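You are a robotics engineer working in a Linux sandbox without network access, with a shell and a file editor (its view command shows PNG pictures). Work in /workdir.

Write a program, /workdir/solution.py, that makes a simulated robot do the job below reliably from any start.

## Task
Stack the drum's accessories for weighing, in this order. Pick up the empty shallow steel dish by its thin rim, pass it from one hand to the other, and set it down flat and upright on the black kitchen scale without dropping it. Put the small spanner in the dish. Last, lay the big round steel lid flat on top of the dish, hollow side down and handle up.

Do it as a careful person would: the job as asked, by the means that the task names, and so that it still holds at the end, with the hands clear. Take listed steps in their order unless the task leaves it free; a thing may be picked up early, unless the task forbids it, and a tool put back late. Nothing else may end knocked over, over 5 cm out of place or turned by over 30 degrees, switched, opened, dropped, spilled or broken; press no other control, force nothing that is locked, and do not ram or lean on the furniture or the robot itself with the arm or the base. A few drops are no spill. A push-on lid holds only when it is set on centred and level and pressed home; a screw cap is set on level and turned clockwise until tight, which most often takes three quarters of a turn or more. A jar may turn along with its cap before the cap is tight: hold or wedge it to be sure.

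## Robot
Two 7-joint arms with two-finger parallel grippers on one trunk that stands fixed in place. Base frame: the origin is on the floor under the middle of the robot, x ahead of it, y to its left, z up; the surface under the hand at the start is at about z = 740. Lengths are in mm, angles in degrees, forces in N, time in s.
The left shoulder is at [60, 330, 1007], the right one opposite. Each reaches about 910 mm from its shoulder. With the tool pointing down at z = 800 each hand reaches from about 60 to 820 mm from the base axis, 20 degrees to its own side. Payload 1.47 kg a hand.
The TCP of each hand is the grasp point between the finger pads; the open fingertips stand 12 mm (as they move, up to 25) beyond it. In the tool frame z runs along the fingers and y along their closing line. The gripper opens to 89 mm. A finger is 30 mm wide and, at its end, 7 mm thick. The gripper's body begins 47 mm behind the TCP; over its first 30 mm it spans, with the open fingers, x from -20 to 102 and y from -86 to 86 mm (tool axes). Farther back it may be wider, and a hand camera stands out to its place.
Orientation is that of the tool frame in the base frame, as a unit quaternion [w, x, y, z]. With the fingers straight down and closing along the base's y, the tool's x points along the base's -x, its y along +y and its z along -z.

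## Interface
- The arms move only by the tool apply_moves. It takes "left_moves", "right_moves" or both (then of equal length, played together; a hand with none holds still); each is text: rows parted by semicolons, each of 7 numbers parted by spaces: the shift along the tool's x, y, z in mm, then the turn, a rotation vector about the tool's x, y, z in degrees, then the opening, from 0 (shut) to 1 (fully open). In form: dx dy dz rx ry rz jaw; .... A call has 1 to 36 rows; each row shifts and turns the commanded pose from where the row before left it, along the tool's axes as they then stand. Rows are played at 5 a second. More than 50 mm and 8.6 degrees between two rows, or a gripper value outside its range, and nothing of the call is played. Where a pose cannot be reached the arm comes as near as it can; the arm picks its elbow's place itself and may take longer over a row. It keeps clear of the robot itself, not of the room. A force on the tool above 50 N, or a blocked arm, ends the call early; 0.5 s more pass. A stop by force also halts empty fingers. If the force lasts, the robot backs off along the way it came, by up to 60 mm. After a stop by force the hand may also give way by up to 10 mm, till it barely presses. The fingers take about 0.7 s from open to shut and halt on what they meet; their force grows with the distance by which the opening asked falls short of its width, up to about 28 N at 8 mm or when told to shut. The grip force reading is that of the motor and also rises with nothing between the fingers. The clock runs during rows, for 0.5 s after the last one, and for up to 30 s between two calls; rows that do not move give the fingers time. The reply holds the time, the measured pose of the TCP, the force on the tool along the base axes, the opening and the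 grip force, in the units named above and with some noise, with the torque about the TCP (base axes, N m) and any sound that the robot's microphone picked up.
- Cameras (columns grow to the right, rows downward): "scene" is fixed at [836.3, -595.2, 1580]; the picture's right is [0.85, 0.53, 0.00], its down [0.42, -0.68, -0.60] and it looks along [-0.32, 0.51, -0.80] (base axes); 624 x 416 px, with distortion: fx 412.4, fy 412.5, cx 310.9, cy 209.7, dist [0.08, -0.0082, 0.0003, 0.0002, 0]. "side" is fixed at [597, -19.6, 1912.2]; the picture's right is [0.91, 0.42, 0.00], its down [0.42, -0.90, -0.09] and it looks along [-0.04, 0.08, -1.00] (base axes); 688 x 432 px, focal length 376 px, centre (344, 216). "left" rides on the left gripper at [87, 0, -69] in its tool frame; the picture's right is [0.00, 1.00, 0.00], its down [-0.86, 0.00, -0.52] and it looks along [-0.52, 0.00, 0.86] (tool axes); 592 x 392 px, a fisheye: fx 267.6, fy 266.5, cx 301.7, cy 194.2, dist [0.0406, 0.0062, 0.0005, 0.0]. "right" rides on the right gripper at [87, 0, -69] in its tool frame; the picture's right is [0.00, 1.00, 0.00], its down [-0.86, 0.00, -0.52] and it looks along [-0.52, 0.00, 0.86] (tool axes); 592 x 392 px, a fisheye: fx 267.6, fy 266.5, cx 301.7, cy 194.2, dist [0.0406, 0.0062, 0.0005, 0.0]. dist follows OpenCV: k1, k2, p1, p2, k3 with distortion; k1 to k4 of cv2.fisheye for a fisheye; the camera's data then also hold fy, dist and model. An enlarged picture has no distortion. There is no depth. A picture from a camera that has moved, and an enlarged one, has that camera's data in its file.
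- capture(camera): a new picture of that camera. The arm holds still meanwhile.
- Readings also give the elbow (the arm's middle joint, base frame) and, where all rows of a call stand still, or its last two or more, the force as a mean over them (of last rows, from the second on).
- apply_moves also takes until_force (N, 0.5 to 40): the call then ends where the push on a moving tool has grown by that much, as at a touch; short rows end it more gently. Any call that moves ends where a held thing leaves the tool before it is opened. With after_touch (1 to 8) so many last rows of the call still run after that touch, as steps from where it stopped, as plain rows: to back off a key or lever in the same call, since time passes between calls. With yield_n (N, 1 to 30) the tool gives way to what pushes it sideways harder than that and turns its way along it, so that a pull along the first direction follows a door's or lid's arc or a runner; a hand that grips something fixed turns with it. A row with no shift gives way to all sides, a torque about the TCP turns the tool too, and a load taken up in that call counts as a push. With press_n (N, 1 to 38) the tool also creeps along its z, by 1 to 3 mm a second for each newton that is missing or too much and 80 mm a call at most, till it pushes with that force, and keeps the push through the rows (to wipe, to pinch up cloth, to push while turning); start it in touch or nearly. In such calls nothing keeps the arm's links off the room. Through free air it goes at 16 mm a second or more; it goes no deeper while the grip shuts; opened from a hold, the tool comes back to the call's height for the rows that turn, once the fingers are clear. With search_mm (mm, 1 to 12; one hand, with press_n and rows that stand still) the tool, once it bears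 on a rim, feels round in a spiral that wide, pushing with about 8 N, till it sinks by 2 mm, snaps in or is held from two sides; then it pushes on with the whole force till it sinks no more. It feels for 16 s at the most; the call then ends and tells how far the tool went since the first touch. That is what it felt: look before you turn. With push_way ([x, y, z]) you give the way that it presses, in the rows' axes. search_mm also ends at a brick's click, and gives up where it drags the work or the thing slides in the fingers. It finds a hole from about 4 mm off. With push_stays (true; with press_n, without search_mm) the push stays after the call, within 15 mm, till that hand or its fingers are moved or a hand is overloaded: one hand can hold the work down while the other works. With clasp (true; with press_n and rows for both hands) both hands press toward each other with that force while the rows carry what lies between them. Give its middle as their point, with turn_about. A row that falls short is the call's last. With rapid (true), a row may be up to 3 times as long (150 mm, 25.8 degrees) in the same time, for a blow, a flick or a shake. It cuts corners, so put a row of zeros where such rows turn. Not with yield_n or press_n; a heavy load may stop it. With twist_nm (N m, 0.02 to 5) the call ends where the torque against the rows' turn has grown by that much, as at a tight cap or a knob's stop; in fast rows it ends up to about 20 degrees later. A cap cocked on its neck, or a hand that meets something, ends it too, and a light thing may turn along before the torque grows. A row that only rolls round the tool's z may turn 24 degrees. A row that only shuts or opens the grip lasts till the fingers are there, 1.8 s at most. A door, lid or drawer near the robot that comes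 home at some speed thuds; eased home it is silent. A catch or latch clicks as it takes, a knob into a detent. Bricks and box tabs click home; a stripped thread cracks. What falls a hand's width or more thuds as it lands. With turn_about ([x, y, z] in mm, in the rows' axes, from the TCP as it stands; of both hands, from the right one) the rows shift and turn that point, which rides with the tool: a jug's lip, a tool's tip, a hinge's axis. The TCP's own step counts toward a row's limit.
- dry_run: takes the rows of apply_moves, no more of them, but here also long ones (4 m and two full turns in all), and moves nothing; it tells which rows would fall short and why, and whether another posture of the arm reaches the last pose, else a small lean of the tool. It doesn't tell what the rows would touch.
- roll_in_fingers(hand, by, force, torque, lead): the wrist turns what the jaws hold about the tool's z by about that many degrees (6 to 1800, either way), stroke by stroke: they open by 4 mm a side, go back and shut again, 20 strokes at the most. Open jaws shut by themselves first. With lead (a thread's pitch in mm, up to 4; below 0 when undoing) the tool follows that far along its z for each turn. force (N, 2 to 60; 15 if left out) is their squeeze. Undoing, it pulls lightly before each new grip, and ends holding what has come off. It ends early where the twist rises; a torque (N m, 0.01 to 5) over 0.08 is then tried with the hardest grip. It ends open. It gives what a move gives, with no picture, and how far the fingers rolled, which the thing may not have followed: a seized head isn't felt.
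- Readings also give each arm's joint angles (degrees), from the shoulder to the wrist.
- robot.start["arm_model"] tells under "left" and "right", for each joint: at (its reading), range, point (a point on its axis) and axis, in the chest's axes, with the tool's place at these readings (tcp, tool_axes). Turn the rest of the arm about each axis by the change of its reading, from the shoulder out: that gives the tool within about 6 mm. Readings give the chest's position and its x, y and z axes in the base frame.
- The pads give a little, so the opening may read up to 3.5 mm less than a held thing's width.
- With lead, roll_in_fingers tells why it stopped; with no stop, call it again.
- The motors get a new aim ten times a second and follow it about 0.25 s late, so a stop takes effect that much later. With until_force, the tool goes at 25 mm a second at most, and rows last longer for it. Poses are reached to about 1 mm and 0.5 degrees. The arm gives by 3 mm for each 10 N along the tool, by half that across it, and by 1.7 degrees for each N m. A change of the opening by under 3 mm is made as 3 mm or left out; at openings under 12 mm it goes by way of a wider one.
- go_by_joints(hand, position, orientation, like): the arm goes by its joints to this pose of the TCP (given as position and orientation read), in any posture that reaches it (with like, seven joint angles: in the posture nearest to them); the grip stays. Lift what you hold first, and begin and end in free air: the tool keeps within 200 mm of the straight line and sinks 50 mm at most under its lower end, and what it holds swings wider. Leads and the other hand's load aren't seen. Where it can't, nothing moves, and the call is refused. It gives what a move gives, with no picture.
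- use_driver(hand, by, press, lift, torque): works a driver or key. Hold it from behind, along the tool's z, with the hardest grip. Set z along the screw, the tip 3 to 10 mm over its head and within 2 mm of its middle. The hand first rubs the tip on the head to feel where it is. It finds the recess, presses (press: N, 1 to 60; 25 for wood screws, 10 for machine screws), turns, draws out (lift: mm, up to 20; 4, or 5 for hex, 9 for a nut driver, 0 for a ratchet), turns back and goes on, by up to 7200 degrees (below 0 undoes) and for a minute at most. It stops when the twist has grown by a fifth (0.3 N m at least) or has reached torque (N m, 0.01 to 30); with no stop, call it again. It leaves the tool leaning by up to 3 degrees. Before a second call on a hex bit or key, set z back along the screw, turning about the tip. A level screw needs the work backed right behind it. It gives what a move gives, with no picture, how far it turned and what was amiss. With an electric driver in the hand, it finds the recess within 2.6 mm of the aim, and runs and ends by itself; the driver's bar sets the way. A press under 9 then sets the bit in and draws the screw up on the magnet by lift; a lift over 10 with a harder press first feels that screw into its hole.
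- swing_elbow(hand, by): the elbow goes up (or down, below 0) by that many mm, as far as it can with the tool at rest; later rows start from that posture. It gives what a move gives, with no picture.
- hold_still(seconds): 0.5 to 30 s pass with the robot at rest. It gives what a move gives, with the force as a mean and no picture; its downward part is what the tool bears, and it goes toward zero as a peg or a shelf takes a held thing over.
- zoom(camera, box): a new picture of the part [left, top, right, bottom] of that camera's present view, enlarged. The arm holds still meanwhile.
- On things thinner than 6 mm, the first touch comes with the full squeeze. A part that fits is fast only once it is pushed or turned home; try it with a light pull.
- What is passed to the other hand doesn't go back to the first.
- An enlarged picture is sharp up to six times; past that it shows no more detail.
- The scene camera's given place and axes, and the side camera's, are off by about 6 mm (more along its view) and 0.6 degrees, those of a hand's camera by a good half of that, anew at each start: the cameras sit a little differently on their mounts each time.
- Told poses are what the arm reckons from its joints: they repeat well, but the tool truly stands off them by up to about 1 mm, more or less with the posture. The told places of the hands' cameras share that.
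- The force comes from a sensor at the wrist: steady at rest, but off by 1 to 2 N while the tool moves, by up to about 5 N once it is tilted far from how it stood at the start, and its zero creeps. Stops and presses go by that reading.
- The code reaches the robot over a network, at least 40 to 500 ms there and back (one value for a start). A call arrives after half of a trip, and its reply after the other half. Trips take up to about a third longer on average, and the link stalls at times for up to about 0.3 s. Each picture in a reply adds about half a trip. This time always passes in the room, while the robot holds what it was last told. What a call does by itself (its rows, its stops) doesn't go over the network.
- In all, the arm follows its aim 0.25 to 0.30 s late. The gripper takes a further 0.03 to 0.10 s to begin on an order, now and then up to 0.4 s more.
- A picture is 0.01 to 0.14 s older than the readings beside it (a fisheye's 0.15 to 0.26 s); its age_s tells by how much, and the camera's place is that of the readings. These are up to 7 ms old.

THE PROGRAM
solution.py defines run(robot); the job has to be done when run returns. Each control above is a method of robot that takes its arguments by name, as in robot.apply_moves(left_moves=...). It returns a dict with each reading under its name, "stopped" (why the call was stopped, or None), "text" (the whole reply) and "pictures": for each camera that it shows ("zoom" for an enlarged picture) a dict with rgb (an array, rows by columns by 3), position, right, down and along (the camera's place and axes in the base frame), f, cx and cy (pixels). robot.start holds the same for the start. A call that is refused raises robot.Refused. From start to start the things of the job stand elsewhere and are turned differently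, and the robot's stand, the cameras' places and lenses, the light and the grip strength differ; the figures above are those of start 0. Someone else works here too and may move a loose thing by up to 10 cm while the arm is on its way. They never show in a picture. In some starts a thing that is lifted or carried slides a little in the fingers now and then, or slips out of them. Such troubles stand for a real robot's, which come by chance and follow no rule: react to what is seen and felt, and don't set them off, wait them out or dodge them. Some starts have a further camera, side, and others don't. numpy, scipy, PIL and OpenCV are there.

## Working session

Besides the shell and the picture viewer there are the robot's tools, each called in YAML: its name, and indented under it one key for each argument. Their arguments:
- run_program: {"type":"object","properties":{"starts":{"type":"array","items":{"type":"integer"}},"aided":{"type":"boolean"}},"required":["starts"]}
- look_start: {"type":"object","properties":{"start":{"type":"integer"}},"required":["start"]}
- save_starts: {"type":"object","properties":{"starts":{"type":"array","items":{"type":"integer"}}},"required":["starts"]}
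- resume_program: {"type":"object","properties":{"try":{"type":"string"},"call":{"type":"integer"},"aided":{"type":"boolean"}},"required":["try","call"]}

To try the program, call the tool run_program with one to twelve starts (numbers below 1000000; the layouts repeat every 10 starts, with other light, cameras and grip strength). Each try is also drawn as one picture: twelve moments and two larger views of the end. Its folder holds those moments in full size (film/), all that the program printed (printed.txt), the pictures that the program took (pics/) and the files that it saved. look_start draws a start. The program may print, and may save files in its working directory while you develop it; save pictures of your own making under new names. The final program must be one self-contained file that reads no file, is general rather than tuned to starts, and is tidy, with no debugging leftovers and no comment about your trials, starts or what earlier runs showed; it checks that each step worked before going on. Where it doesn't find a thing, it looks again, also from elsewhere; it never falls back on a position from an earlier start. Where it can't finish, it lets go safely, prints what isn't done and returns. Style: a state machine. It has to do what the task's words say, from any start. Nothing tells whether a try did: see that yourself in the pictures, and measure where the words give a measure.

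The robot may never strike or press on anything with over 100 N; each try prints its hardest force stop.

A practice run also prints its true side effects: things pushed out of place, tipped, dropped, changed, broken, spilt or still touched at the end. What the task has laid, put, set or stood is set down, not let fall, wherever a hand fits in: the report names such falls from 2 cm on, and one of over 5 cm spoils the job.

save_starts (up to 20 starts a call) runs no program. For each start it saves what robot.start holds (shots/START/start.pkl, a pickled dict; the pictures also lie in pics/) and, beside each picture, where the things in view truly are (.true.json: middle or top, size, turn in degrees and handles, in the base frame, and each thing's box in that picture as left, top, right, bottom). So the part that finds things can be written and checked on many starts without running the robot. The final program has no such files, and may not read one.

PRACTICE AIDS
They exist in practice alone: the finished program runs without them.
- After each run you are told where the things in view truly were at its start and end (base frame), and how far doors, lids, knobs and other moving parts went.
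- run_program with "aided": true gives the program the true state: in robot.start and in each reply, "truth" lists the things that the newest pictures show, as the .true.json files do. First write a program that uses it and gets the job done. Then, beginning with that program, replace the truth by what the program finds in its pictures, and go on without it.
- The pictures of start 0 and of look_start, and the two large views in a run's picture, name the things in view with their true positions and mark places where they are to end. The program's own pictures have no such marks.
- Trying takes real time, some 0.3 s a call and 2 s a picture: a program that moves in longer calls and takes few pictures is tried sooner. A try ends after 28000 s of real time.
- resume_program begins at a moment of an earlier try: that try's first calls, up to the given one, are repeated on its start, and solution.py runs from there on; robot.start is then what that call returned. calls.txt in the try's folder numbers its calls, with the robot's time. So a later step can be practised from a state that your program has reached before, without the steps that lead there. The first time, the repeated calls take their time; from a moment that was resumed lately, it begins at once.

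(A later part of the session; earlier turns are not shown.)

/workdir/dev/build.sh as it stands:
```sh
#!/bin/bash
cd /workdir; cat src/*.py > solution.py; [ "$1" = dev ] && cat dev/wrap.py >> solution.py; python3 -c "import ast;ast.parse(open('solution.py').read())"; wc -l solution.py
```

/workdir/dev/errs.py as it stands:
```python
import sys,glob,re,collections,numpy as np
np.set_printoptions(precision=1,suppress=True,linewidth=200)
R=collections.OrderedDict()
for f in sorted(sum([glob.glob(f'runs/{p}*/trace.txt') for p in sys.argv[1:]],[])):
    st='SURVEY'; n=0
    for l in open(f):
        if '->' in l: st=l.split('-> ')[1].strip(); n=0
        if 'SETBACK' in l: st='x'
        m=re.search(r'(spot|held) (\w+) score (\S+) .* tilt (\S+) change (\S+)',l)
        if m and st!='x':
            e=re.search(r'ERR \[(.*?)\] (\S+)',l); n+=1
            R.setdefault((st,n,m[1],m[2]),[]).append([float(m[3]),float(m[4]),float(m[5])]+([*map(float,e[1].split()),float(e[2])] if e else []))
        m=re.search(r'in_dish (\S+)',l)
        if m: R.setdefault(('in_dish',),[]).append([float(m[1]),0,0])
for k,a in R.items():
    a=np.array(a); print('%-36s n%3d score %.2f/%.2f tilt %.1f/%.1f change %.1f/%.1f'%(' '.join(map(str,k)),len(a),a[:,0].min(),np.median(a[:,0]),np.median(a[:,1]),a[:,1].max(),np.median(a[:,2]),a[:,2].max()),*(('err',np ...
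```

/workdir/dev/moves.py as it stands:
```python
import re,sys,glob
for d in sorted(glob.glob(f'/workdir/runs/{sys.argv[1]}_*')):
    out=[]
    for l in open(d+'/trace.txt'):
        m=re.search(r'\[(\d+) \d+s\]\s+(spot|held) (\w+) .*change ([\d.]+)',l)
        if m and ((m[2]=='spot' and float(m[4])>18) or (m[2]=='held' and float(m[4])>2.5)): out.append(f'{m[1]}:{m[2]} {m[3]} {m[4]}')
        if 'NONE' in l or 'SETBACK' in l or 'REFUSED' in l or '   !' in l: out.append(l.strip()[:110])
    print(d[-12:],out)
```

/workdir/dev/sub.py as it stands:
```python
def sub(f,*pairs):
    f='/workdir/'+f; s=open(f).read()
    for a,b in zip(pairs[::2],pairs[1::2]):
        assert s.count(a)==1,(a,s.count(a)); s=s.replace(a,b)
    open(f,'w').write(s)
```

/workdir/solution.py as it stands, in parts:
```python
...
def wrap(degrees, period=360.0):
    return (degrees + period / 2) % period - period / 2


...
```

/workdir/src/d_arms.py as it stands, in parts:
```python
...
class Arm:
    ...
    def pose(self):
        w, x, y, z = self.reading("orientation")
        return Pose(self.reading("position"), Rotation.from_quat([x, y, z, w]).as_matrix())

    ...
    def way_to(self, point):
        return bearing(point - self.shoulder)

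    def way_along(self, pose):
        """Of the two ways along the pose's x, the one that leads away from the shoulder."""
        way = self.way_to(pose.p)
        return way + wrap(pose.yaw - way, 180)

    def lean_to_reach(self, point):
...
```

run_program:
  starts: [1400,2511,3622,4733,5844,6955,7066,8177,9288,10399,11403,12507]

```text
start 1400: the program ran to its end; ended at 187 s after 104 calls; force stops 0; side effects: none; picture: runs/017_start1400/film.png
truly, at the start (base frame, mm): steel parts dish middle [619.0, -304.0, 761.0], turned -60.0 degrees; kitchen scale pan top [708.0, 10.0, 758.0], turned -90.0 degrees; spanner middle [542.0, 94.0, 743.0], turned 80.0 degrees; drum lid middle [569.0, 398.0, 772.0], turned -120.0 degrees; kitchen scale tare button middle [604.0, -45.0, 759.0], slid to -0.0 (shut 0.0, open 2.0)
truly, at the end (base frame, mm): steel parts dish middle [709.0, 10.0, 779.0], turned -15.0 degrees; kitchen scale pan top [708.0, 10.0, 758.0], turned -90.0 degrees; spanner middle [708.0, 9.0, 775.0], turned 64.0 degrees; drum lid middle [708.0, 9.0, 811.0], turned 154.0 degrees; kitchen scale tare button middle [604.0, -45.0, 759.0], slid to -0.0 (shut 0.0, open 2.0)
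truly, parts that move: kitchen scale tare button slides from 0 (shut) to 2 (open) mm: -0 at the start, -0 to -0 on the way, -0 at the end
The dish is on the scale, with the spanner in it and the lid on top.

start 2511: the program ran to its end; ended at 234 s after 114 calls; force stops 0; side effects: none; picture: runs/017_start2511/film.png
truly, at the start (base frame, mm): steel parts dish middle [608.0, -322.0, 761.0], turned -142.0 degrees; kitchen scale pan top [708.0, -40.0, 758.0], turned -90.0 degrees; spanner middle [442.0, -168.0, 743.0], turned 94.0 degrees; drum lid middle [600.0, 330.0, 772.0], turned -143.0 degrees; kitchen scale tare button middle [604.0, -95.0, 759.0], slid to -0.0 (shut 0.0, open 2.0); kitchen scale middle [690.0, -40.0, 749.0], turned -90.0 degrees
truly, at the end (base frame, mm): steel parts dish middle [708.0, -43.0, 779.0], turned -98.0 degrees; kitchen scale pan top [708.0, -40.0, 758.0], turned -90.0 degrees; spanner middle [710.0, -43.0, 775.0], turned 114.0 degrees; drum lid middle [707.0, -45.0, 811.0], turned 150.0 degrees
truly, parts that move: kitchen scale tare button slides from 0 (shut) to 2 (open) mm: -0 at the start, -0 to -0 on the way, -0 at the end
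Could not pick up the dish: the dish is not where it was.
The dish is on the scale, with the spanner in it and the lid on top.

start 3622: the program ran to its end; ended at 232 s after 108 calls; force stops 0; side effects: none; picture: runs/017_start3622/film.png
truly, at the start (base frame, mm): steel parts dish middle [573.0, -311.0, 761.0], turned -158.0 degrees; kitchen scale pan top [708.0, -40.0, 758.0], turned -90.0 degrees; spanner middle [470.0, 90.0, 743.0], turned 44.0 degrees; drum lid middle [585.0, 400.0, 772.0], turned -134.0 degrees; kitchen scale tare button middle [604.0, -95.0, 759.0], slid to -0.0 (shut 0.0, open 2.0)
truly, at the end (base frame, mm): steel parts dish middle [707.0, -42.0, 779.0], turned -112.0 degrees; kitchen scale pan top [708.0, -40.0, 758.0], turned -90.0 degrees; spanner middle [709.0, -41.0, 775.0], turned -120.0 degrees; drum lid middle [708.0, -43.0, 811.0], turned 150.0 degrees; kitchen scale tare button middle [604.0, -95.0, 759.0], slid to -0.0 (shut 0.0, open 2.0)
truly, parts that move: kitchen scale tare button slides from 0 (shut) to 2 (open) mm: -0 at the start, -0 to -0 on the way, -0 at the end
The dish is on the scale, with the spanner in it and the lid on top.

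start 4733: the program ran to its end; ended at 208 s after 105 calls; force stops 0; side effects: none; picture: runs/017_start4733/film.png
truly, at the start (base frame, mm): steel parts dish middle [441.0, -353.0, 761.0], turned 110.0 degrees; kitchen scale pan top [608.0, -40.0, 758.0], turned -90.0 degrees; spanner middle [378.0, -16.0, 743.0], turned 17.0 degrees; drum lid middle [456.0, 392.0, 772.0], turned 100.0 degrees; kitchen scale tare button middle [504.0, -95.0, 759.0], slid to -0.0 (shut 0.0, open 2.0); kitchen scale middle [590.0, -40.0, 749.0], turned -90.0 degrees
truly, at the end (base frame, mm): steel parts dish middle [607.0, -38.0, 779.0], turned 154.0 degrees; kitchen scale pan top [608.0, -40.0, 758.0], turned -90.0 degrees; spanner middle [609.0, -39.0, 775.0], turned 119.0 degrees; drum lid middle [606.0, -37.0, 811.0], turned -34.0 degrees; kitchen scale tare button middle [504.0, -95.0, 759.0], slid to -0.0 (shut 0.0, open 2.0); washer middle [804.0, -432.0, 760.0], turned -90.0 degrees; washer middle [812.0, -373.0, 760.0], turned -90.0 degrees; kitchen scale middle [590.0, -40.0, 749.0], turned -90.0 degrees; washer middle [808.0, -297.0, 760.0], turned -90.0 degrees; wide washer middle [822.0, -345.0, 766.0], turned -88.0 degrees; polishing cloth middle [693.0, -632.0, 741.0], its own corners [[604.0, -560.0, 742.0], [621.0, -716.0, 741.0], [778.0, -702.0, 741.0], [761.0, -546.0, 741.0]], 100% lying open; sleeve nut middle [822.0, -403.0, 764.0], turned -23.0 degrees; washer middle [830.0, -313.0, 768.0], turned -90.0 degrees
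truly, parts that move: kitchen scale tare button slides from 0 (shut) to 2 (open) mm: -0 at the start, -0 to -0 on the way, -0 at the end
The dish is on the scale, with the spanner in it and the lid on top.

start 5844: the program ran to its end; ended at 195 s after 106 calls; force stops 0; side effects: none; picture: runs/017_start5844/film.png
truly, at the start (base frame, mm): steel parts dish middle [592.0, -196.0, 761.0], turned 15.0 degrees; kitchen scale pan top [658.0, 10.0, 758.0], turned -90.0 degrees; spanner middle [440.0, -17.0, 743.0], turned 171.0 degrees; drum lid middle [562.0, 394.0, 772.0], turned -40.0 degrees; kitchen scale tare button middle [554.0, -45.0, 759.0], slid to -0.0 (shut 0.0, open 2.0); kitchen scale middle [640.0, 10.0, 749.0], turned -90.0 degrees
truly, at the end (base frame, mm): steel parts dish middle [658.0, 14.0, 779.0], turned 60.0 degrees; kitchen scale pan top [658.0, 10.0, 758.0], turned -90.0 degrees; spanner middle [659.0, 14.0, 775.0], turned -59.0 degrees; drum lid middle [657.0, 15.0, 811.0], turned -28.0 degrees; kitchen scale tare button middle [554.0, -45.0, 759.0], slid to -0.0 (shut 0.0, open 2.0); polishing cloth middle [743.0, -582.0, 741.0], its own corners [[654.0, -510.0, 742.0], [671.0, -667.0, 741.0], [828.0, -652.0, 741.0], [811.0, -496.0, 741.0]], 100% lying open
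truly, parts that move: kitchen scale tare button slides from 0 (shut) to 2 (open) mm: -0 at the start, -0 to -0 on the way, -0 at the end
The dish is on the scale, with the spanner in it and the lid on top.

start 6955: the program ran to its end; ended at 204 s after 107 calls; force stops 0; side effects: none; picture: runs/017_start6955/film.png
truly, at the start (base frame, mm): steel parts dish middle [594.0, -357.0, 761.0], turned 126.0 degrees; kitchen scale pan top [658.0, 10.0, 758.0], turned -90.0 degrees; spanner middle [403.0, -248.0, 743.0], turned -71.0 degrees; drum lid middle [602.0, 342.0, 772.0], turned 163.0 degrees; kitchen scale tare button middle [554.0, -45.0, 759.0], slid to -0.0 (shut 0.0, open 2.0); kitchen scale middle [640.0, 10.0, 749.0], turned -90.0 degrees
truly, at the end (base frame, mm): steel parts dish middle [659.0, 7.0, 779.0], turned 172.0 degrees; kitchen scale pan top [658.0, 10.0, 758.0], turned -90.0 degrees; spanner middle [661.0, 7.0, 775.0], turned 120.0 degrees; drum lid middle [660.0, 5.0, 811.0], turned 152.0 degrees; kitchen scale tare button middle [554.0, -45.0, 759.0], slid to -0.0 (shut 0.0, open 2.0); polishing cloth middle [743.0, -582.0, 741.0], its own corners [[654.0, -510.0, 742.0], [671.0, -667.0, 741.0], [828.0, -652.0, 741.0], [811.0, -496.0, 741.0]], 100% lying open
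truly, parts that move: kitchen scale tare button slides from 0 (shut) to 2 (open) mm: -0 at the start, -0 to -0 on the way, -0 at the end
The dish is on the scale, with the spanner in it and the lid on top.

start 7066: the program ran to its end; ended at 216 s after 107 calls; force stops 0; side effects: none; picture: runs/017_start7066/film.png
truly, at the start (base frame, mm): steel parts dish middle [522.0, -368.0, 761.0], turned -134.0 degrees; kitchen scale pan top [658.0, -40.0, 758.0], turned -90.0 degrees; spanner middle [407.0, 46.0, 743.0], turned 77.0 degrees; drum lid middle [527.0, 400.0, 772.0], turned 91.0 degrees; kitchen scale tare button middle [554.0, -95.0, 759.0], slid to -0.0 (shut 0.0, open 2.0); kitchen scale middle [640.0, -40.0, 749.0], turned -90.0 degrees
truly, at the end (base frame, mm): steel parts dish middle [659.0, -40.0, 779.0], turned -89.0 degrees; kitchen scale pan top [658.0, -40.0, 758.0], turned -90.0 degrees; spanner middle [660.0, -39.0, 775.0], turned 59.0 degrees; drum lid middle [658.0, -42.0, 811.0], turned -32.0 degrees; kitchen scale tare button middle [554.0, -95.0, 759.0], slid to -0.0 (shut 0.0, open 2.0)
truly, parts that move: kitchen scale tare button slides from 0 (shut) to 2 (open) mm: -0 at the start, -0 to -0 on the way, -0 at the end
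The dish is on the scale, with the spanner in it and the lid on top.

start 8177: the program ran to its end; ended at 197 s after 105 calls; force stops 0; side effects: none; picture: runs/017_start8177/film.png
truly, at the start (base frame, mm): steel parts dish middle [484.0, -379.0, 761.0], turned 170.0 degrees; kitchen scale pan top [658.0, -40.0, 758.0], turned -90.0 degrees; spanner middle [563.0, -218.0, 743.0], turned -92.0 degrees; drum lid middle [516.0, 407.0, 772.0], turned -107.0 degrees; kitchen scale tare button middle [554.0, -95.0, 759.0], slid to -0.0 (shut 0.0, open 2.0); kitchen scale middle [640.0, -40.0, 749.0], turned -90.0 degrees
truly, at the end (base frame, mm): steel parts dish middle [658.0, -42.0, 779.0], turned -145.0 degrees; kitchen scale pan top [658.0, -40.0, 758.0], turned -90.0 degrees; spanner middle [660.0, -42.0, 775.0], turned -64.0 degrees; drum lid middle [658.0, -44.0, 811.0], turned 148.0 degrees; kitchen scale tare button middle [554.0, -95.0, 759.0], slid to -0.0 (shut 0.0, open 2.0)
truly, parts that move: kitchen scale tare button slides from 0 (shut) to 2 (open) mm: -0 at the start, -0 to -0 on the way, -0 at the end
The dish is on the scale, with the spanner in it and the lid on top.

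start 9288: the program ran to its end; ended at 196 s after 105 calls; force stops 0; side effects: none; picture: runs/017_start9288/film.png
truly, at the start (base frame, mm): steel parts dish middle [600.0, -391.0, 761.0], turned -68.0 degrees; kitchen scale pan top [658.0, -40.0, 758.0], turned -90.0 degrees; spanner middle [508.0, -229.0, 743.0], turned 134.0 degrees; drum lid middle [501.0, 393.0, 772.0], turned -86.0 degrees; kitchen scale tare button middle [554.0, -95.0, 759.0], slid to -0.0 (shut 0.0, open 2.0); kitchen scale middle [640.0, -40.0, 749.0], turned -90.0 degrees
truly, at the end (base frame, mm): steel parts dish middle [658.0, -42.0, 779.0], turned -24.0 degrees; kitchen scale pan top [658.0, -40.0, 758.0], turned -90.0 degrees; spanner middle [659.0, -42.0, 775.0], turned -64.0 degrees; drum lid middle [657.0, -45.0, 811.0], turned 148.0 degrees; kitchen scale tare button middle [554.0, -95.0, 759.0], slid to -0.0 (shut 0.0, open 2.0)
truly, parts that move: kitchen scale tare button slides from 0 (shut) to 2 (open) mm: -0 at the start, -0 to -0 on the way, -0 at the end
The dish is on the scale, with the spanner in it and the lid on top.

start 10399: the program ran to its end; ended at 209 s after 106 calls; force stops 0; side effects: none; picture: runs/017_start10399/film.png
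truly, at the start (base frame, mm): steel parts dish middle [574.0, -223.0, 761.0], turned -115.0 degrees; kitchen scale pan top [608.0, 10.0, 758.0], turned -90.0 degrees; spanner middle [429.0, 94.0, 743.0], turned -59.0 degrees; drum lid middle [544.0, 452.0, 772.0], turned 179.0 degrees; kitchen scale tare button middle [504.0, -45.0, 759.0], slid to -0.0 (shut 0.0, open 2.0); kitchen scale middle [590.0, 10.0, 749.0], turned -90.0 degrees
truly, at the end (base frame, mm): steel parts dish middle [608.0, 10.0, 779.0], turned -70.0 degrees; kitchen scale pan top [608.0, 10.0, 758.0], turned -90.0 degrees; spanner middle [610.0, 10.0, 775.0], turned -119.0 degrees; drum lid middle [608.0, 11.0, 811.0], turned 149.0 degrees; kitchen scale tare button middle [504.0, -45.0, 759.0], slid to -0.0 (shut 0.0, open 2.0); polishing cloth middle [693.0, -582.0, 741.0], its own corners [[604.0, -510.0, 742.0], [621.0, -667.0, 741.0], [778.0, -652.0, 741.0], [761.0, -496.0, 741.0]], 100% lying open; washer middle [804.0, -383.0, 760.0], turned -90.0 degrees; washer middle [811.0, -323.0, 760.0], turned -90.0 degrees; sleeve nut middle [822.0, -353.0, 764.0], turned -23.0 degrees; wide washer middle [822.0, -295.0, 766.0], turned -88.0 degrees; washer middle [808.0, -247.0, 760.0], turned -90.0 degrees
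truly, parts that move: kitchen scale tare button slides from 0 (shut) to 2 (open) mm: -0 at the start, -0 to -0 on the way, -0 at the end
The dish is on the scale, with the spanner in it and the lid on top.

start 11403: the program ran to its end; ended at 232 s after 111 calls; force stops 0; side effects: none; picture: runs/017_start11403/film.png
truly, at the start (base frame, mm): steel parts dish middle [441.0, -353.0, 761.0], turned 110.0 degrees; kitchen scale pan top [608.0, -40.0, 758.0], turned -90.0 degrees; spanner middle [378.0, -16.0, 743.0], turned 17.0 degrees; drum lid middle [456.0, 392.0, 772.0], turned 100.0 degrees; kitchen scale tare button middle [504.0, -95.0, 759.0], slid to -0.0 (shut 0.0, open 2.0); kitchen scale middle [590.0, -40.0, 749.0], turned -90.0 degrees
truly, at the end (base frame, mm): steel parts dish middle [608.0, -40.0, 779.0], turned 155.0 degrees; kitchen scale pan top [608.0, -40.0, 758.0], turned -90.0 degrees; spanner middle [609.0, -40.0, 775.0], turned 119.0 degrees; drum lid middle [607.0, -39.0, 811.0], turned 147.0 degrees; kitchen scale tare button middle [504.0, -95.0, 759.0], slid to -0.0 (shut 0.0, open 2.0); washer middle [804.0, -433.0, 760.0], turned -90.0 degrees; washer middle [811.0, -373.0, 760.0], turned -90.0 degrees; kitchen scale middle [590.0, -40.0, 749.0], turned -90.0 degrees; washer middle [808.0, -297.0, 760.0], turned -90.0 degrees; wide washer middle [822.0, -345.0, 766.0], turned -88.0 degrees; sleeve nut middle [822.0, -403.0, 764.0], turned -23.0 degrees; polishing cloth middle [693.0, -632.0, 741.0], its own corners [[604.0, -560.0, 742.0], [621.0, -717.0, 741.0], [778.0, -702.0, 741.0], [761.0, -546.0, 741.0]], 100% lying open; washer middle [830.0, -313.0, 768.0], turned -90.0 degrees
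truly, parts that move: kitchen scale tare button slides from 0 (shut) to 2 (open) mm: -0 at the start, -0 to -0 on the way, -0 at the end
The dish is on the scale, with the spanner in it and the lid on top.

start 12507: the program ran to its end; ended at 238 s after 105 calls; force stops 0; side effects: none; picture: runs/017_start12507/film.png
truly, at the start (base frame, mm): steel parts dish middle [484.0, -379.0, 761.0], turned 170.0 degrees; kitchen scale pan top [658.0, -40.0, 758.0], turned -90.0 degrees; spanner middle [563.0, -218.0, 743.0], turned -92.0 degrees; drum lid middle [516.0, 407.0, 772.0], turned -107.0 degrees; kitchen scale tare button middle [554.0, -95.0, 759.0], slid to -0.0 (shut 0.0, open 2.0); kitchen scale middle [640.0, -40.0, 749.0], turned -90.0 degrees
truly, at the end (base frame, mm): steel parts dish middle [657.0, -41.0, 779.0], turned -144.0 degrees; kitchen scale pan top [658.0, -40.0, 758.0], turned -90.0 degrees; spanner middle [660.0, -42.0, 775.0], turned -63.0 degrees; drum lid middle [656.0, -42.0, 811.0], turned 148.0 degrees; kitchen scale tare button middle [554.0, -95.0, 759.0], slid to -0.0 (shut 0.0, open 2.0)
truly, parts that move: kitchen scale tare button slides from 0 (shut) to 2 (open) mm: -0 at the start, -0 to -0 on the way, -0 at the end
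The dish is on the scale, with the spanner in it and the lid on top.
```

```bash
cd /workdir && python3 dev/moves.py 017 | cut -c1-220; python3 dev/errs.py 017 | awk '{split($(NF-4),a,"/"); if (a[1]<0.83) print}'; dev/build.sh; cp solution.py dev/final_candidate.py; python3 - <<'E'
import ast,re
src=open('/workdir/solution.py').read(); t=ast.parse(src)
names=set()
for n in ast.walk(t):
    if isinstance(n,(ast.FunctionDef,ast.ClassDef)): names.add(n.name)
    if isinstance(n,ast.Name) and isinstance(n.ctx,ast.Store): names.add(n.id)
    if isinstance(n,ast.Attribute) and isinstance(n.ctx,ast.Store): names.add(n.attr)
print('used once:',[n for n in names if len(re.findall(r'\b'+n+r'\b',src))<2])
print(re.findall(r'.*(?:open\(|truth|pickle|TEST|trial|debug).*',src))
E
grep -n "#" solution.py | grep -v -- "----" | cut -c1-130
```

```text
7_start10399 []
7_start11403 ['18:held dish 4.0']
7_start12507 []
17_start1400 []
17_start2511 ['8:spot dish 57.6', '[8 28s] SETBACK the dish is not where it was', '24:held dish 3.2', '27:held dish 2.8']
17_start3622 ['90:held lid 2.8', '97:held lid 2.9']
17_start4733 ['58:held spanner 3.3']
17_start5844 ['19:held dish 4.8', '35:held dish 3.6']
17_start6955 []
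17_start7066 []
17_start8177 []
17_start9288 []
PASS_DISH 1 held dish                n 12 score 0.75/0.84 tilt 0.3/1.9 change 1.8/4.8
PASS_DISH 2 spot dish                n 12 score 0.82/0.85 tilt 0.8/1.7 change 2.5/4.9
PASS_DISH 3 spot dish                n 12 score 0.78/0.81 tilt 0.8/1.7 change 0.8/1.1
PICK_SPANNER 3 spot spanner          n 12 score 0.80/0.92 tilt 0.3/0.4 change 1.4/2.2
PUT_SPANNER 2 held spanner           n 12 score 0.78/0.85 tilt 12.1/12.3 change 0.7/1.8
in_dish                              n 12 score 0.80/0.83 tilt 0.0/0.0 change 0.0/0.0
PICK_LID 3 spot lid                  n 12 score 0.80/0.94 tilt 0.4/0.7 change 0.9/2.9
PICK_LID 5 held lid                  n  1 score 0.79/0.79 tilt 0.1/0.1 change 0.8/0.8
PICK_LID 7 held lid                  n  1 score 0.76/0.76 tilt 0.5/0.5 change 2.3/2.3
PICK_LID 4 held lid                  n 10 score 0.76/0.86 tilt 0.4/1.2 change 0.8/2.8
1050 solution.py
used once: ['check_dish', 'clear_hands', 'pass_dish', 'survey', 'set_dish', 'put_spanner', 'check_spanner', 'pick_dish', 'lay_lid', '__matmul__', 'check_lid', 'pick_lid', 'pick_spanner']
[]
14:TABLE = 740.0        # height of the table top
15:SAFE_HEIGHT = 920.0  # from here up the fingers pass over all the things
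301:    height = 0.0                        # of its frame over what it stands on
303:    floors = (TABLE, TABLE + 18)        # it may stand on the table or on the scale
304:    yaws = (0,)                         # turns at which its outline looks different
305:    cell = 2.0                          # grain of the plan view in which it is sought
307:    spread = (15, 15, 10, 6, 6, 0.01)   # how far a fit may stray from its guess
309:    opening = 0.0                       # of the fingers as they go round it
310:    widths = (0.0, 0.0)                 # what the fingers may read while they hold it
510:    over_dish = 2.0                     # of its frame over the rim that it rests on
591:        self.mount = None   # how far the camera sits off its told place
592:        self.load = None    # the thing that the hand holds
593:        self.hold = None    # that thing's pose in the tool frame
594:        self.origin = None  # the tool's pose when it took that thing
729:# Where to go on when a setback leaves the hands empty; any other state is simply tried again.
732:MOST_VISITS = 10                        # to any one state
733:WORK_AREA = (580, 20), (260, 600)       # middle and half size
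734:HAND_SPACING = 280.0                    # kept sideways between a looking hand and a working one
743:        self.seen = {}      # each thing's pose as last seen
744:        self.giver = None   # the arm that picked the dish up
745:        self.taker = None   # the arm that it has been passed to
785:        around = 90 + 22 * ramp(meeting[0], 720, 770)  # far out, both hands hold the rim nearer to the robot
798:        if self.visits[State.SET_DISH] > 1:  # held over the scale, the dish may hide it
910:            if pose and thing is not SCALE and level_gap(pose.p, guess.p) > 50:  # too aslant to grip by
```

```bash
cd /workdir && for s in 017_start3622 017_start11403 011_start233; do echo $s; grep "spot lid\|held lid" runs/$s/trace.txt | cut -c1-100 | head -7; done; for f in runs/01[017]_*/trace.txt; do grep -B1 "held lid" $f | head -1 | grep -o " w [0-9.]*" ; done | sort | uniq -c | tr '\n' ';'
```

```text
017_start3622
[81 172s]    spot lid score 0.98 at [584.6 396.9 764.6] yaw 48 tilt 2.4 change 8.8
[83 176s]    spot lid score 0.95 at [585.6 399.4 762.9] yaw 46 tilt 0.5 change 3.2
[86 181s]    spot lid score 0.91 at [585.  398.9 762.5] yaw 46 tilt 0.1 change 0.9
[90 187s]    held lid score 0.80 at [586.2 396.1 794.1] yaw 46 tilt 0.9 change 2.8 hold [-12.6   2.8
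[97 205s]    held lid score 0.94 at [709.6 -41.3 839.2] yaw -30 tilt 0.9 change 2.9 hold [-11.3   0.
[107 229s]    spot lid score 0.98 at [709.2 -42.2 804.1] yaw 148 tilt 1.4 change 2.8
017_start11403
[78 151s]    spot lid score 0.89 at [459.7 388.5 765. ] yaw 99 tilt 1.6 change 5.6
[80 156s]    spot lid score 0.89 at [455.6 391.9 762.9] yaw 99 tilt 0.5 change 5.8
[82 163s]    spot lid score 0.95 at [458.4 391.8 763. ] yaw 99 tilt 0.6 change 2.9
[84 170s]    spot lid score 0.89 at [455.5 391.8 762.8] yaw 98 tilt 0.4 change 2.9
[86 177s]    spot lid score 0.95 at [458.6 391.8 762.9] yaw 99 tilt 0.6 change 3.0
[89 187s]    spot lid score 0.83 at [456.3 391.9 762.2] yaw 99 tilt 0.4 change 2.4
[93 193s]    held lid score 0.76 at [458.8 391.2 794.6] yaw 99 tilt 0.5 change 2.3 hold [-10.4   0.2
011_start233
[78 159s]    spot lid score 0.90 at [456.8 391.2 764. ] yaw 99 tilt 1.7 change 3.4
[80 164s]    spot lid score 0.91 at [456.  392.2 762.6] yaw 99 tilt 0.7 change 1.9
[82 171s]    spot lid score 0.95 at [456.4 391.6 762.6] yaw 99 tilt 0.4 change 0.8
[84 178s]    spot lid score 0.94 at [456.1 392.4 762.9] yaw 99 tilt 0.9 change 0.9
[87 183s]    spot lid score 0.87 at [456.1 392.4 762.2] yaw 99 tilt 0.4 change 0.7
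[91 189s]    held lid score 0.81 at [455.3 392.8 794.5] yaw 99 tilt 0.8 change 0.6 hold [-11.6   0.9
[98 205s]    held lid score 0.91 at [604.8 -38.1 838.2] yaw 145 tilt 0.6 change 1.3 hold [-10.4   0.
      3  w 9.4;      8  w 9.5;     17  w 9.6;      6  w 9.7;      1  w 9.8;      1  w 9.9;
```

```bash
cd /workdir && python3 - <<'E'
exec(open('/workdir/dev/sub.py').read())
sub('src/d_arms.py',
'''        """Of the two ways along the pose's x, the one that leads away from the shoulder."""
        way = self.way_to(pose.p)
        return way + wrap(pose.yaw - way, 180)
''','''        """Of the two ways along the pose's x, the one that the wrist has to turn less for."""
        return self.pose.yaw + wrap(pose.yaw - self.pose.yaw, 180)
''')
E
dev/build.sh; tail -4 solution.py; cp solution.py dev/final_candidate.py
```

```text
1049 solution.py


def run(robot):
    Job(robot).run()
```

run_program:
  starts: [20130,31241,42352,53463,64574,75685,86796,97807,108918,119029,220133,331246]

```text
start 20130: the program ran to its end; ended at 231 s after 113 calls; force stops 0; side effects: none; picture: runs/018_start20130/film.png
truly, at the start (base frame, mm): steel parts dish middle [619.0, -304.0, 761.0], turned -60.0 degrees; kitchen scale pan top [708.0, 10.0, 758.0], turned -90.0 degrees; spanner middle [542.0, 94.0, 743.0], turned 80.0 degrees; drum lid middle [569.0, 398.0, 772.0], turned -120.0 degrees; kitchen scale tare button middle [604.0, -45.0, 759.0], slid to -0.0 (shut 0.0, open 2.0); kitchen scale middle [690.0, 10.0, 749.0], turned -90.0 degrees
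truly, at the end (base frame, mm): steel parts dish middle [709.0, 11.0, 779.0], turned -15.0 degrees; kitchen scale pan top [708.0, 10.0, 758.0], turned -90.0 degrees; spanner middle [710.0, 11.0, 775.0], turned 64.0 degrees; drum lid middle [710.0, 9.0, 811.0], turned 154.0 degrees; kitchen scale tare button middle [604.0, -45.0, 759.0], slid to -0.0 (shut 0.0, open 2.0)
truly, parts that move: kitchen scale tare button slides from 0 (shut) to 2 (open) mm: -0 at the start, -0 to -0 on the way, -0 at the end
Could not pick up the dish: the dish is not where it was.
The dish is on the scale, with the spanner in it and the lid on top.

start 31241: the program ran to its end; ended at 192 s after 107 calls; force stops 0; side effects: none; picture: runs/018_start31241/film.png
truly, at the start (base frame, mm): steel parts dish middle [608.0, -322.0, 761.0], turned -142.0 degrees; kitchen scale pan top [708.0, -40.0, 758.0], turned -90.0 degrees; spanner middle [442.0, -168.0, 743.0], turned 94.0 degrees; drum lid middle [600.0, 330.0, 772.0], turned -143.0 degrees; kitchen scale tare button middle [604.0, -95.0, 759.0], slid to -0.0 (shut 0.0, open 2.0); kitchen scale middle [690.0, -40.0, 749.0], turned -90.0 degrees
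truly, at the end (base frame, mm): steel parts dish middle [706.0, -41.0, 779.0], turned -96.0 degrees; kitchen scale pan top [708.0, -40.0, 758.0], turned -90.0 degrees; spanner middle [708.0, -42.0, 775.0], turned 115.0 degrees; drum lid middle [704.0, -42.0, 811.0], turned 150.0 degrees; kitchen scale tare button middle [604.0, -95.0, 759.0], slid to -0.0 (shut 0.0, open 2.0)
truly, parts that move: kitchen scale tare button slides from 0 (shut) to 2 (open) mm: -0 at the start, -0 to -0 on the way, -0 at the end
The dish is on the scale, with the spanner in it and the lid on top.

start 42352: the program ran to its end; ended at 245 s after 123 calls; force stops 0; side effects: none; picture: runs/018_start42352/film.png
truly, at the start (base frame, mm): steel parts dish middle [573.0, -311.0, 761.0], turned -158.0 degrees; kitchen scale pan top [708.0, -40.0, 758.0], turned -90.0 degrees; spanner middle [470.0, 90.0, 743.0], turned 44.0 degrees; drum lid middle [585.0, 400.0, 772.0], turned -134.0 degrees; kitchen scale tare button middle [604.0, -95.0, 759.0], slid to -0.0 (shut 0.0, open 2.0); kitchen scale middle [690.0, -40.0, 749.0], turned -90.0 degrees
truly, at the end (base frame, mm): steel parts dish middle [709.0, -42.0, 779.0], turned -113.0 degrees; kitchen scale pan top [708.0, -40.0, 758.0], turned -90.0 degrees; spanner middle [711.0, -41.0, 775.0], turned -119.0 degrees; drum lid middle [708.0, -43.0, 811.0], turned 150.0 degrees; kitchen scale tare button middle [604.0, -95.0, 759.0], slid to -0.0 (shut 0.0, open 2.0)
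truly, parts that move: kitchen scale tare button slides from 0 (shut) to 2 (open) mm: -0 at the start, -0 to -0 on the way, -0 at the end
Could not pick up the spanner: the spanner is not where it was.
The dish is on the scale, with the spanner in it and the lid on top.

start 53463: the program ran to its end; ended at 228 s after 105 calls; force stops 0; side effects: none; picture: runs/018_start53463/film.png
truly, at the start (base frame, mm): steel parts dish middle [441.0, -353.0, 761.0], turned 110.0 degrees; kitchen scale pan top [608.0, -40.0, 758.0], turned -90.0 degrees; spanner middle [378.0, -16.0, 743.0], turned 17.0 degrees; drum lid middle [456.0, 392.0, 772.0], turned 100.0 degrees; kitchen scale tare button middle [504.0, -95.0, 759.0], slid to -0.0 (shut 0.0, open 2.0); kitchen scale middle [590.0, -40.0, 749.0], turned -90.0 degrees
truly, at the end (base frame, mm): steel parts dish middle [607.0, -43.0, 779.0], turned 154.0 degrees; kitchen scale pan top [608.0, -40.0, 758.0], turned -90.0 degrees; spanner middle [609.0, -43.0, 775.0], turned 118.0 degrees; drum lid middle [604.0, -45.0, 811.0], turned 146.0 degrees; kitchen scale tare button middle [504.0, -95.0, 759.0], slid to -0.0 (shut 0.0, open 2.0); washer middle [811.0, -373.0, 760.0], turned -90.0 degrees; kitchen scale middle [590.0, -40.0, 749.0], turned -90.0 degrees; wide washer middle [822.0, -345.0, 766.0], turned -88.0 degrees; sleeve nut middle [822.0, -403.0, 764.0], turned -23.0 degrees; polishing cloth middle [693.0, -632.0, 741.0], its own corners [[604.0, -560.0, 742.0], [621.0, -717.0, 741.0], [778.0, -702.0, 741.0], [761.0, -546.0, 741.0]], 100% lying open; washer middle [830.0, -313.0, 768.0], turned -90.0 degrees
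truly, parts that move: kitchen scale tare button slides from 0 (shut) to 2 (open) mm: -0 at the start, -0 to -0 on the way, -0 at the end
The dish is on the scale, with the spanner in it and the lid on top.

start 64574: the program ran to its end; ended at 251 s after 119 calls; force stops 0; side effects: none; picture: runs/018_start64574/film.png
truly, at the start (base frame, mm): steel parts dish middle [592.0, -196.0, 761.0], turned 15.0 degrees; kitchen scale pan top [658.0, 10.0, 758.0], turned -90.0 degrees; spanner middle [440.0, -17.0, 743.0], turned 171.0 degrees; drum lid middle [562.0, 394.0, 772.0], turned -40.0 degrees; kitchen scale tare button middle [554.0, -45.0, 759.0], slid to -0.0 (shut 0.0, open 2.0); kitchen scale middle [640.0, 10.0, 749.0], turned -90.0 degrees
truly, at the end (base frame, mm): steel parts dish middle [659.0, 8.0, 779.0], turned 59.0 degrees; kitchen scale pan top [658.0, 10.0, 758.0], turned -90.0 degrees; spanner middle [661.0, 8.0, 775.0], turned -60.0 degrees; drum lid middle [657.0, 7.0, 811.0], turned -28.0 degrees; kitchen scale tare button middle [554.0, -45.0, 759.0], slid to -0.0 (shut 0.0, open 2.0); polishing cloth middle [743.0, -582.0, 741.0], its own corners [[654.0, -510.0, 742.0], [671.0, -667.0, 741.0], [828.0, -652.0, 741.0], [811.0, -496.0, 741.0]], 100% lying open
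truly, parts that move: kitchen scale tare button slides from 0 (shut) to 2 (open) mm: -0 at the start, -0 to -0 on the way, -0 at the end
Could not pick up the spanner: the spanner is not where it was.
The dish is on the scale, with the spanner in it and the lid on top.

start 75685: the program ran to its end; ended at 207 s after 107 calls; force stops 0; side effects: none; picture: runs/018_start75685/film.png
truly, at the start (base frame, mm): steel parts dish middle [594.0, -357.0, 761.0], turned 126.0 degrees; kitchen scale pan top [658.0, 10.0, 758.0], turned -90.0 degrees; spanner middle [403.0, -248.0, 743.0], turned -71.0 degrees; drum lid middle [602.0, 342.0, 772.0], turned 163.0 degrees; kitchen scale tare button middle [554.0, -45.0, 759.0], slid to -0.0 (shut 0.0, open 2.0); kitchen scale middle [640.0, 10.0, 749.0], turned -90.0 degrees
truly, at the end (base frame, mm): steel parts dish middle [660.0, 9.0, 779.0], turned 172.0 degrees; kitchen scale pan top [658.0, 10.0, 758.0], turned -90.0 degrees; spanner middle [662.0, 8.0, 775.0], turned 120.0 degrees; drum lid middle [660.0, 9.0, 811.0], turned 152.0 degrees; kitchen scale tare button middle [554.0, -45.0, 759.0], slid to -0.0 (shut 0.0, open 2.0); polishing cloth middle [743.0, -582.0, 741.0], its own corners [[654.0, -510.0, 742.0], [671.0, -667.0, 741.0], [828.0, -652.0, 741.0], [811.0, -496.0, 741.0]], 100% lying open
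truly, parts that move: kitchen scale tare button slides from 0 (shut) to 2 (open) mm: -0 at the start, -0 to -0 on the way, -0 at the end
The dish is on the scale, with the spanner in it and the lid on top.

start 86796: the program ran to its end; ended at 236 s after 107 calls; force stops 0; side effects: none; picture: runs/018_start86796/film.png
truly, at the start (base frame, mm): steel parts dish middle [522.0, -368.0, 761.0], turned -134.0 degrees; kitchen scale pan top [658.0, -40.0, 758.0], turned -90.0 degrees; spanner middle [407.0, 46.0, 743.0], turned 77.0 degrees; drum lid middle [527.0, 400.0, 772.0], turned 91.0 degrees; kitchen scale tare button middle [554.0, -95.0, 759.0], slid to -0.0 (shut 0.0, open 2.0); kitchen scale middle [640.0, -40.0, 749.0], turned -90.0 degrees
truly, at the end (base frame, mm): steel parts dish middle [659.0, -40.0, 779.0], turned -89.0 degrees; kitchen scale pan top [658.0, -40.0, 758.0], turned -90.0 degrees; spanner middle [658.0, -41.0, 775.0], turned 58.0 degrees; drum lid middle [658.0, -40.0, 811.0], turned -32.0 degrees; kitchen scale tare button middle [554.0, -95.0, 759.0], slid to -0.0 (shut 0.0, open 2.0)
truly, parts that move: kitchen scale tare button slides from 0 (shut) to 2 (open) mm: -0 at the start, -0 to -0 on the way, -0 at the end
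The dish is on the scale, with the spanner in it and the lid on top.

start 97807: the program ran to its end; ended at 219 s after 105 calls; force stops 0; side effects: none; picture: runs/018_start97807/film.png
truly, at the start (base frame, mm): steel parts dish middle [484.0, -379.0, 761.0], turned 170.0 degrees; kitchen scale pan top [658.0, -40.0, 758.0], turned -90.0 degrees; spanner middle [563.0, -218.0, 743.0], turned -92.0 degrees; drum lid middle [516.0, 407.0, 772.0], turned -107.0 degrees; kitchen scale tare button middle [554.0, -95.0, 759.0], slid to -0.0 (shut 0.0, open 2.0); kitchen scale middle [640.0, -40.0, 749.0], turned -90.0 degrees
truly, at the end (base frame, mm): steel parts dish middle [657.0, -42.0, 779.0], turned -145.0 degrees; kitchen scale pan top [658.0, -40.0, 758.0], turned -90.0 degrees; spanner middle [659.0, -41.0, 775.0], turned -64.0 degrees; drum lid middle [656.0, -42.0, 811.0], turned 148.0 degrees; kitchen scale tare button middle [554.0, -95.0, 759.0], slid to -0.0 (shut 0.0, open 2.0)
truly, parts that move: kitchen scale tare button slides from 0 (shut) to 2 (open) mm: -0 at the start, -0 to -0 on the way, -0 at the end
The dish is on the scale, with the spanner in it and the lid on top.

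start 108918: the program ran to its end; ended at 234 s after 105 calls; force stops 0; side effects: none; picture: runs/018_start108918/film.png
truly, at the start (base frame, mm): steel parts dish middle [600.0, -391.0, 761.0], turned -68.0 degrees; kitchen scale pan top [658.0, -40.0, 758.0], turned -90.0 degrees; spanner middle [508.0, -229.0, 743.0], turned 134.0 degrees; drum lid middle [501.0, 393.0, 772.0], turned -86.0 degrees; kitchen scale tare button middle [554.0, -95.0, 759.0], slid to -0.0 (shut 0.0, open 2.0); kitchen scale middle [640.0, -40.0, 749.0], turned -90.0 degrees
truly, at the end (base frame, mm): steel parts dish middle [659.0, -42.0, 779.0], turned -25.0 degrees; kitchen scale pan top [658.0, -40.0, 758.0], turned -90.0 degrees; spanner middle [660.0, -42.0, 775.0], turned -63.0 degrees; drum lid middle [658.0, -43.0, 811.0], turned 148.0 degrees; kitchen scale tare button middle [554.0, -95.0, 759.0], slid to -0.0 (shut 0.0, open 2.0)
truly, parts that move: kitchen scale tare button slides from 0 (shut) to 2 (open) mm: -0 at the start, -0 to -0 on the way, -0 at the end
The dish is on the scale, with the spanner in it and the lid on top.

start 119029: the program ran to its end; ended at 187 s after 104 calls; force stops 0; side effects: none; picture: runs/018_start119029/film.png
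truly, at the start (base frame, mm): steel parts dish middle [574.0, -223.0, 761.0], turned -115.0 degrees; kitchen scale pan top [608.0, 10.0, 758.0], turned -90.0 degrees; spanner middle [429.0, 94.0, 743.0], turned -59.0 degrees; drum lid middle [544.0, 452.0, 772.0], turned 179.0 degrees; kitchen scale tare button middle [504.0, -45.0, 759.0], slid to -0.0 (shut 0.0, open 2.0); kitchen scale middle [590.0, 10.0, 749.0], turned -90.0 degrees
truly, at the end (base frame, mm): steel parts dish middle [609.0, 7.0, 779.0], turned -70.0 degrees; kitchen scale pan top [608.0, 10.0, 758.0], turned -90.0 degrees; spanner middle [611.0, 9.0, 775.0], turned -120.0 degrees; drum lid middle [608.0, 7.0, 811.0], turned 149.0 degrees; kitchen scale tare button middle [504.0, -45.0, 759.0], slid to -0.0 (shut 0.0, open 2.0); polishing cloth middle [693.0, -582.0, 741.0], its own corners [[604.0, -510.0, 742.0], [621.0, -667.0, 741.0], [778.0, -652.0, 741.0], [761.0, -496.0, 741.0]], 100% lying open; washer middle [804.0, -383.0, 760.0], turned -90.0 degrees; washer middle [811.0, -323.0, 760.0], turned -90.0 degrees; sleeve nut middle [822.0, -353.0, 764.0], turned -23.0 degrees; wide washer middle [822.0, -295.0, 766.0], turned -88.0 degrees; washer middle [808.0, -247.0, 760.0], turned -90.0 degrees
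truly, parts that move: kitchen scale tare button slides from 0 (shut) to 2 (open) mm: -0 at the start, -0 to -0 on the way, -0 at the end
The dish is on the scale, with the spanner in it and the lid on top.

start 220133: the program ran to its end; ended at 252 s after 118 calls; force stops 0; side effects: none; picture: runs/018_start220133/film.png
truly, at the start (base frame, mm): steel parts dish middle [441.0, -353.0, 761.0], turned 110.0 degrees; kitchen scale pan top [608.0, -40.0, 758.0], turned -90.0 degrees; spanner middle [378.0, -16.0, 743.0], turned 17.0 degrees; drum lid middle [456.0, 392.0, 772.0], turned 100.0 degrees; kitchen scale tare button middle [504.0, -95.0, 759.0], slid to -0.0 (shut 0.0, open 2.0); kitchen scale middle [590.0, -40.0, 749.0], turned -90.0 degrees
truly, at the end (base frame, mm): steel parts dish middle [607.0, -43.0, 779.0], turned 154.0 degrees; kitchen scale pan top [608.0, -40.0, 758.0], turned -90.0 degrees; spanner middle [609.0, -43.0, 775.0], turned 118.0 degrees; drum lid middle [606.0, -43.0, 811.0], turned 146.0 degrees; kitchen scale tare button middle [504.0, -95.0, 759.0], slid to -0.0 (shut 0.0, open 2.0); washer middle [811.0, -373.0, 760.0], turned -90.0 degrees; kitchen scale middle [590.0, -40.0, 749.0], turned -90.0 degrees; washer middle [808.0, -297.0, 760.0], turned -90.0 degrees; wide washer middle [822.0, -345.0, 766.0], turned -88.0 degrees; polishing cloth middle [693.0, -632.0, 741.0], its own corners [[604.0, -560.0, 742.0], [621.0, -717.0, 741.0], [778.0, -702.0, 741.0], [761.0, -546.0, 741.0]], 100% lying open; sleeve nut middle [825.0, -336.0, 763.0], turned -145.0 degrees; sleeve nut middle [824.0, -305.0, 763.0], turned 153.0 degrees; washer middle [830.0, -313.0, 768.0], turned -90.0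 degrees
truly, parts that move: kitchen scale tare button slides from 0 (shut) to 2 (open) mm: -0 at the start, -0 to -0 on the way, -0 at the end
Could not pick up the spanner: the spanner is not where it was.
The dish is on the scale, with the spanner in it and the lid on top.

start 331246: the program ran to its end; ended at 212 s after 116 calls; force stops 0; side effects: none; picture: runs/018_start331246/film.png
truly, at the start (base frame, mm): steel parts dish middle [522.0, -368.0, 761.0], turned -134.0 degrees; kitchen scale pan top [658.0, -40.0, 758.0], turned -90.0 degrees; spanner middle [407.0, 46.0, 743.0], turned 77.0 degrees; drum lid middle [527.0, 400.0, 772.0], turned 91.0 degrees; kitchen scale tare button middle [554.0, -95.0, 759.0], slid to -0.0 (shut 0.0, open 2.0); kitchen scale middle [640.0, -40.0, 749.0], turned -90.0 degrees
truly, at the end (base frame, mm): steel parts dish middle [657.0, -37.0, 779.0], turned -85.0 degrees; kitchen scale pan top [658.0, -40.0, 758.0], turned -90.0 degrees; spanner middle [658.0, -37.0, 775.0], turned 59.0 degrees; drum lid middle [657.0, -37.0, 811.0], turned -32.0 degrees
truly, parts that move: kitchen scale tare button slides from 0 (shut) to 2 (open) mm: -0 at the start, -0 to -0 on the way, -0 at the end
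Could not pick up the dish: the dish is not where it was.
The dish is on the scale, with the spanner in it and the lid on top.
```

```bash
cd /workdir && ls runs/018_start20130/pics | head -12; head -12 runs/018_start20130/calls.txt | cut -c1-80; python3 - <<'E'
import glob,cv2,numpy as np
ims=[]
for d in sorted(glob.glob('runs/018_*')):
    im=cv2.imread(sorted(glob.glob(d+'/film/*'))[-1]); im=cv2.resize(im,(330,220),interpolation=cv2.INTER_AREA)
    cv2.putText(im,d.split('start')[1],(4,14),0,.45,(0,255,255),1); ims.append(im)
cv2.imwrite('dev/ends.png',np.vstack([np.hstack(ims[i:i+4]) for i in (0,4,8)]))
E
cmp solution.py runs/018_start20130/solution.py && echo same
```

```text
000_left.json
000_left.png
000_right.json
000_right.png
000_scene.json
000_scene.png
000_side.json
000_side.png
006_left.json
006_left.png
010_right.json
010_right.png
1 12.7 s go_by_joints
2 16.4 s go_by_joints
3 19.9 s apply_moves
4 20.2 s capture
5 22.9 s go_by_joints
6 25.2 s apply_moves
7 25.4 s capture
8 28.8 s apply_moves
9 29.1 s capture
10 31.5 s apply_moves
11 32.7 s apply_moves
12 34.9 s apply_moves
same
```

View /workdir/dev/ends.png

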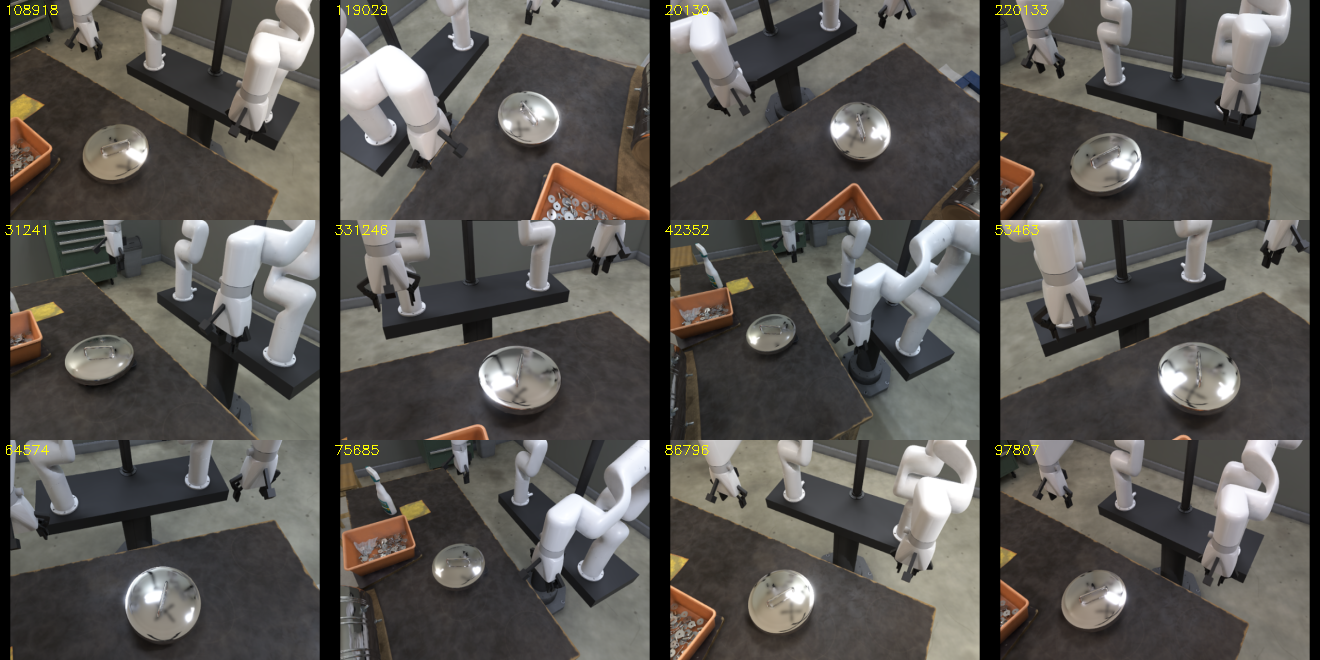

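```bash
cd /workdir && python3 - <<'E'
import glob,cv2,numpy as np
cols=[]
for s,idx in (('20130',(1,2,3)),('331246',(1,2,3)),('42352',(12,13,14)),('64574',(12,13,14)),('220133',(12,13,14))):
    P=[p for p in sorted(glob.glob(f'runs/018_start{s}/pics/*.png')) if '/000_' not in p]
    c=[]
    for i in idx:
        im=cv2.resize(cv2.imread(P[i]),(266,176),interpolation=cv2.INTER_AREA); cv2.putText(im,s+' '+P[i].split('/')[-1][:-4],(4,14),0,.42,(0,255,255),1); c.append(im)
    cols.append(np.vstack(c))
cv2.imwrite('dev/retries.png',np.hstack(cols))
E
```

```text
(no output)
```

View /workdir/dev/retries.png

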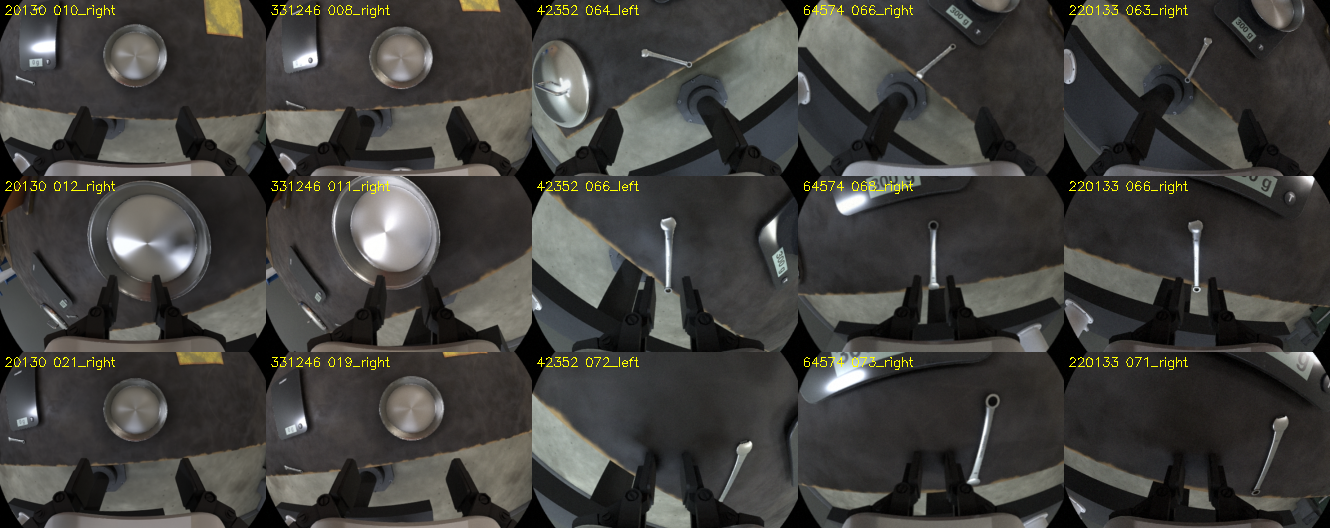

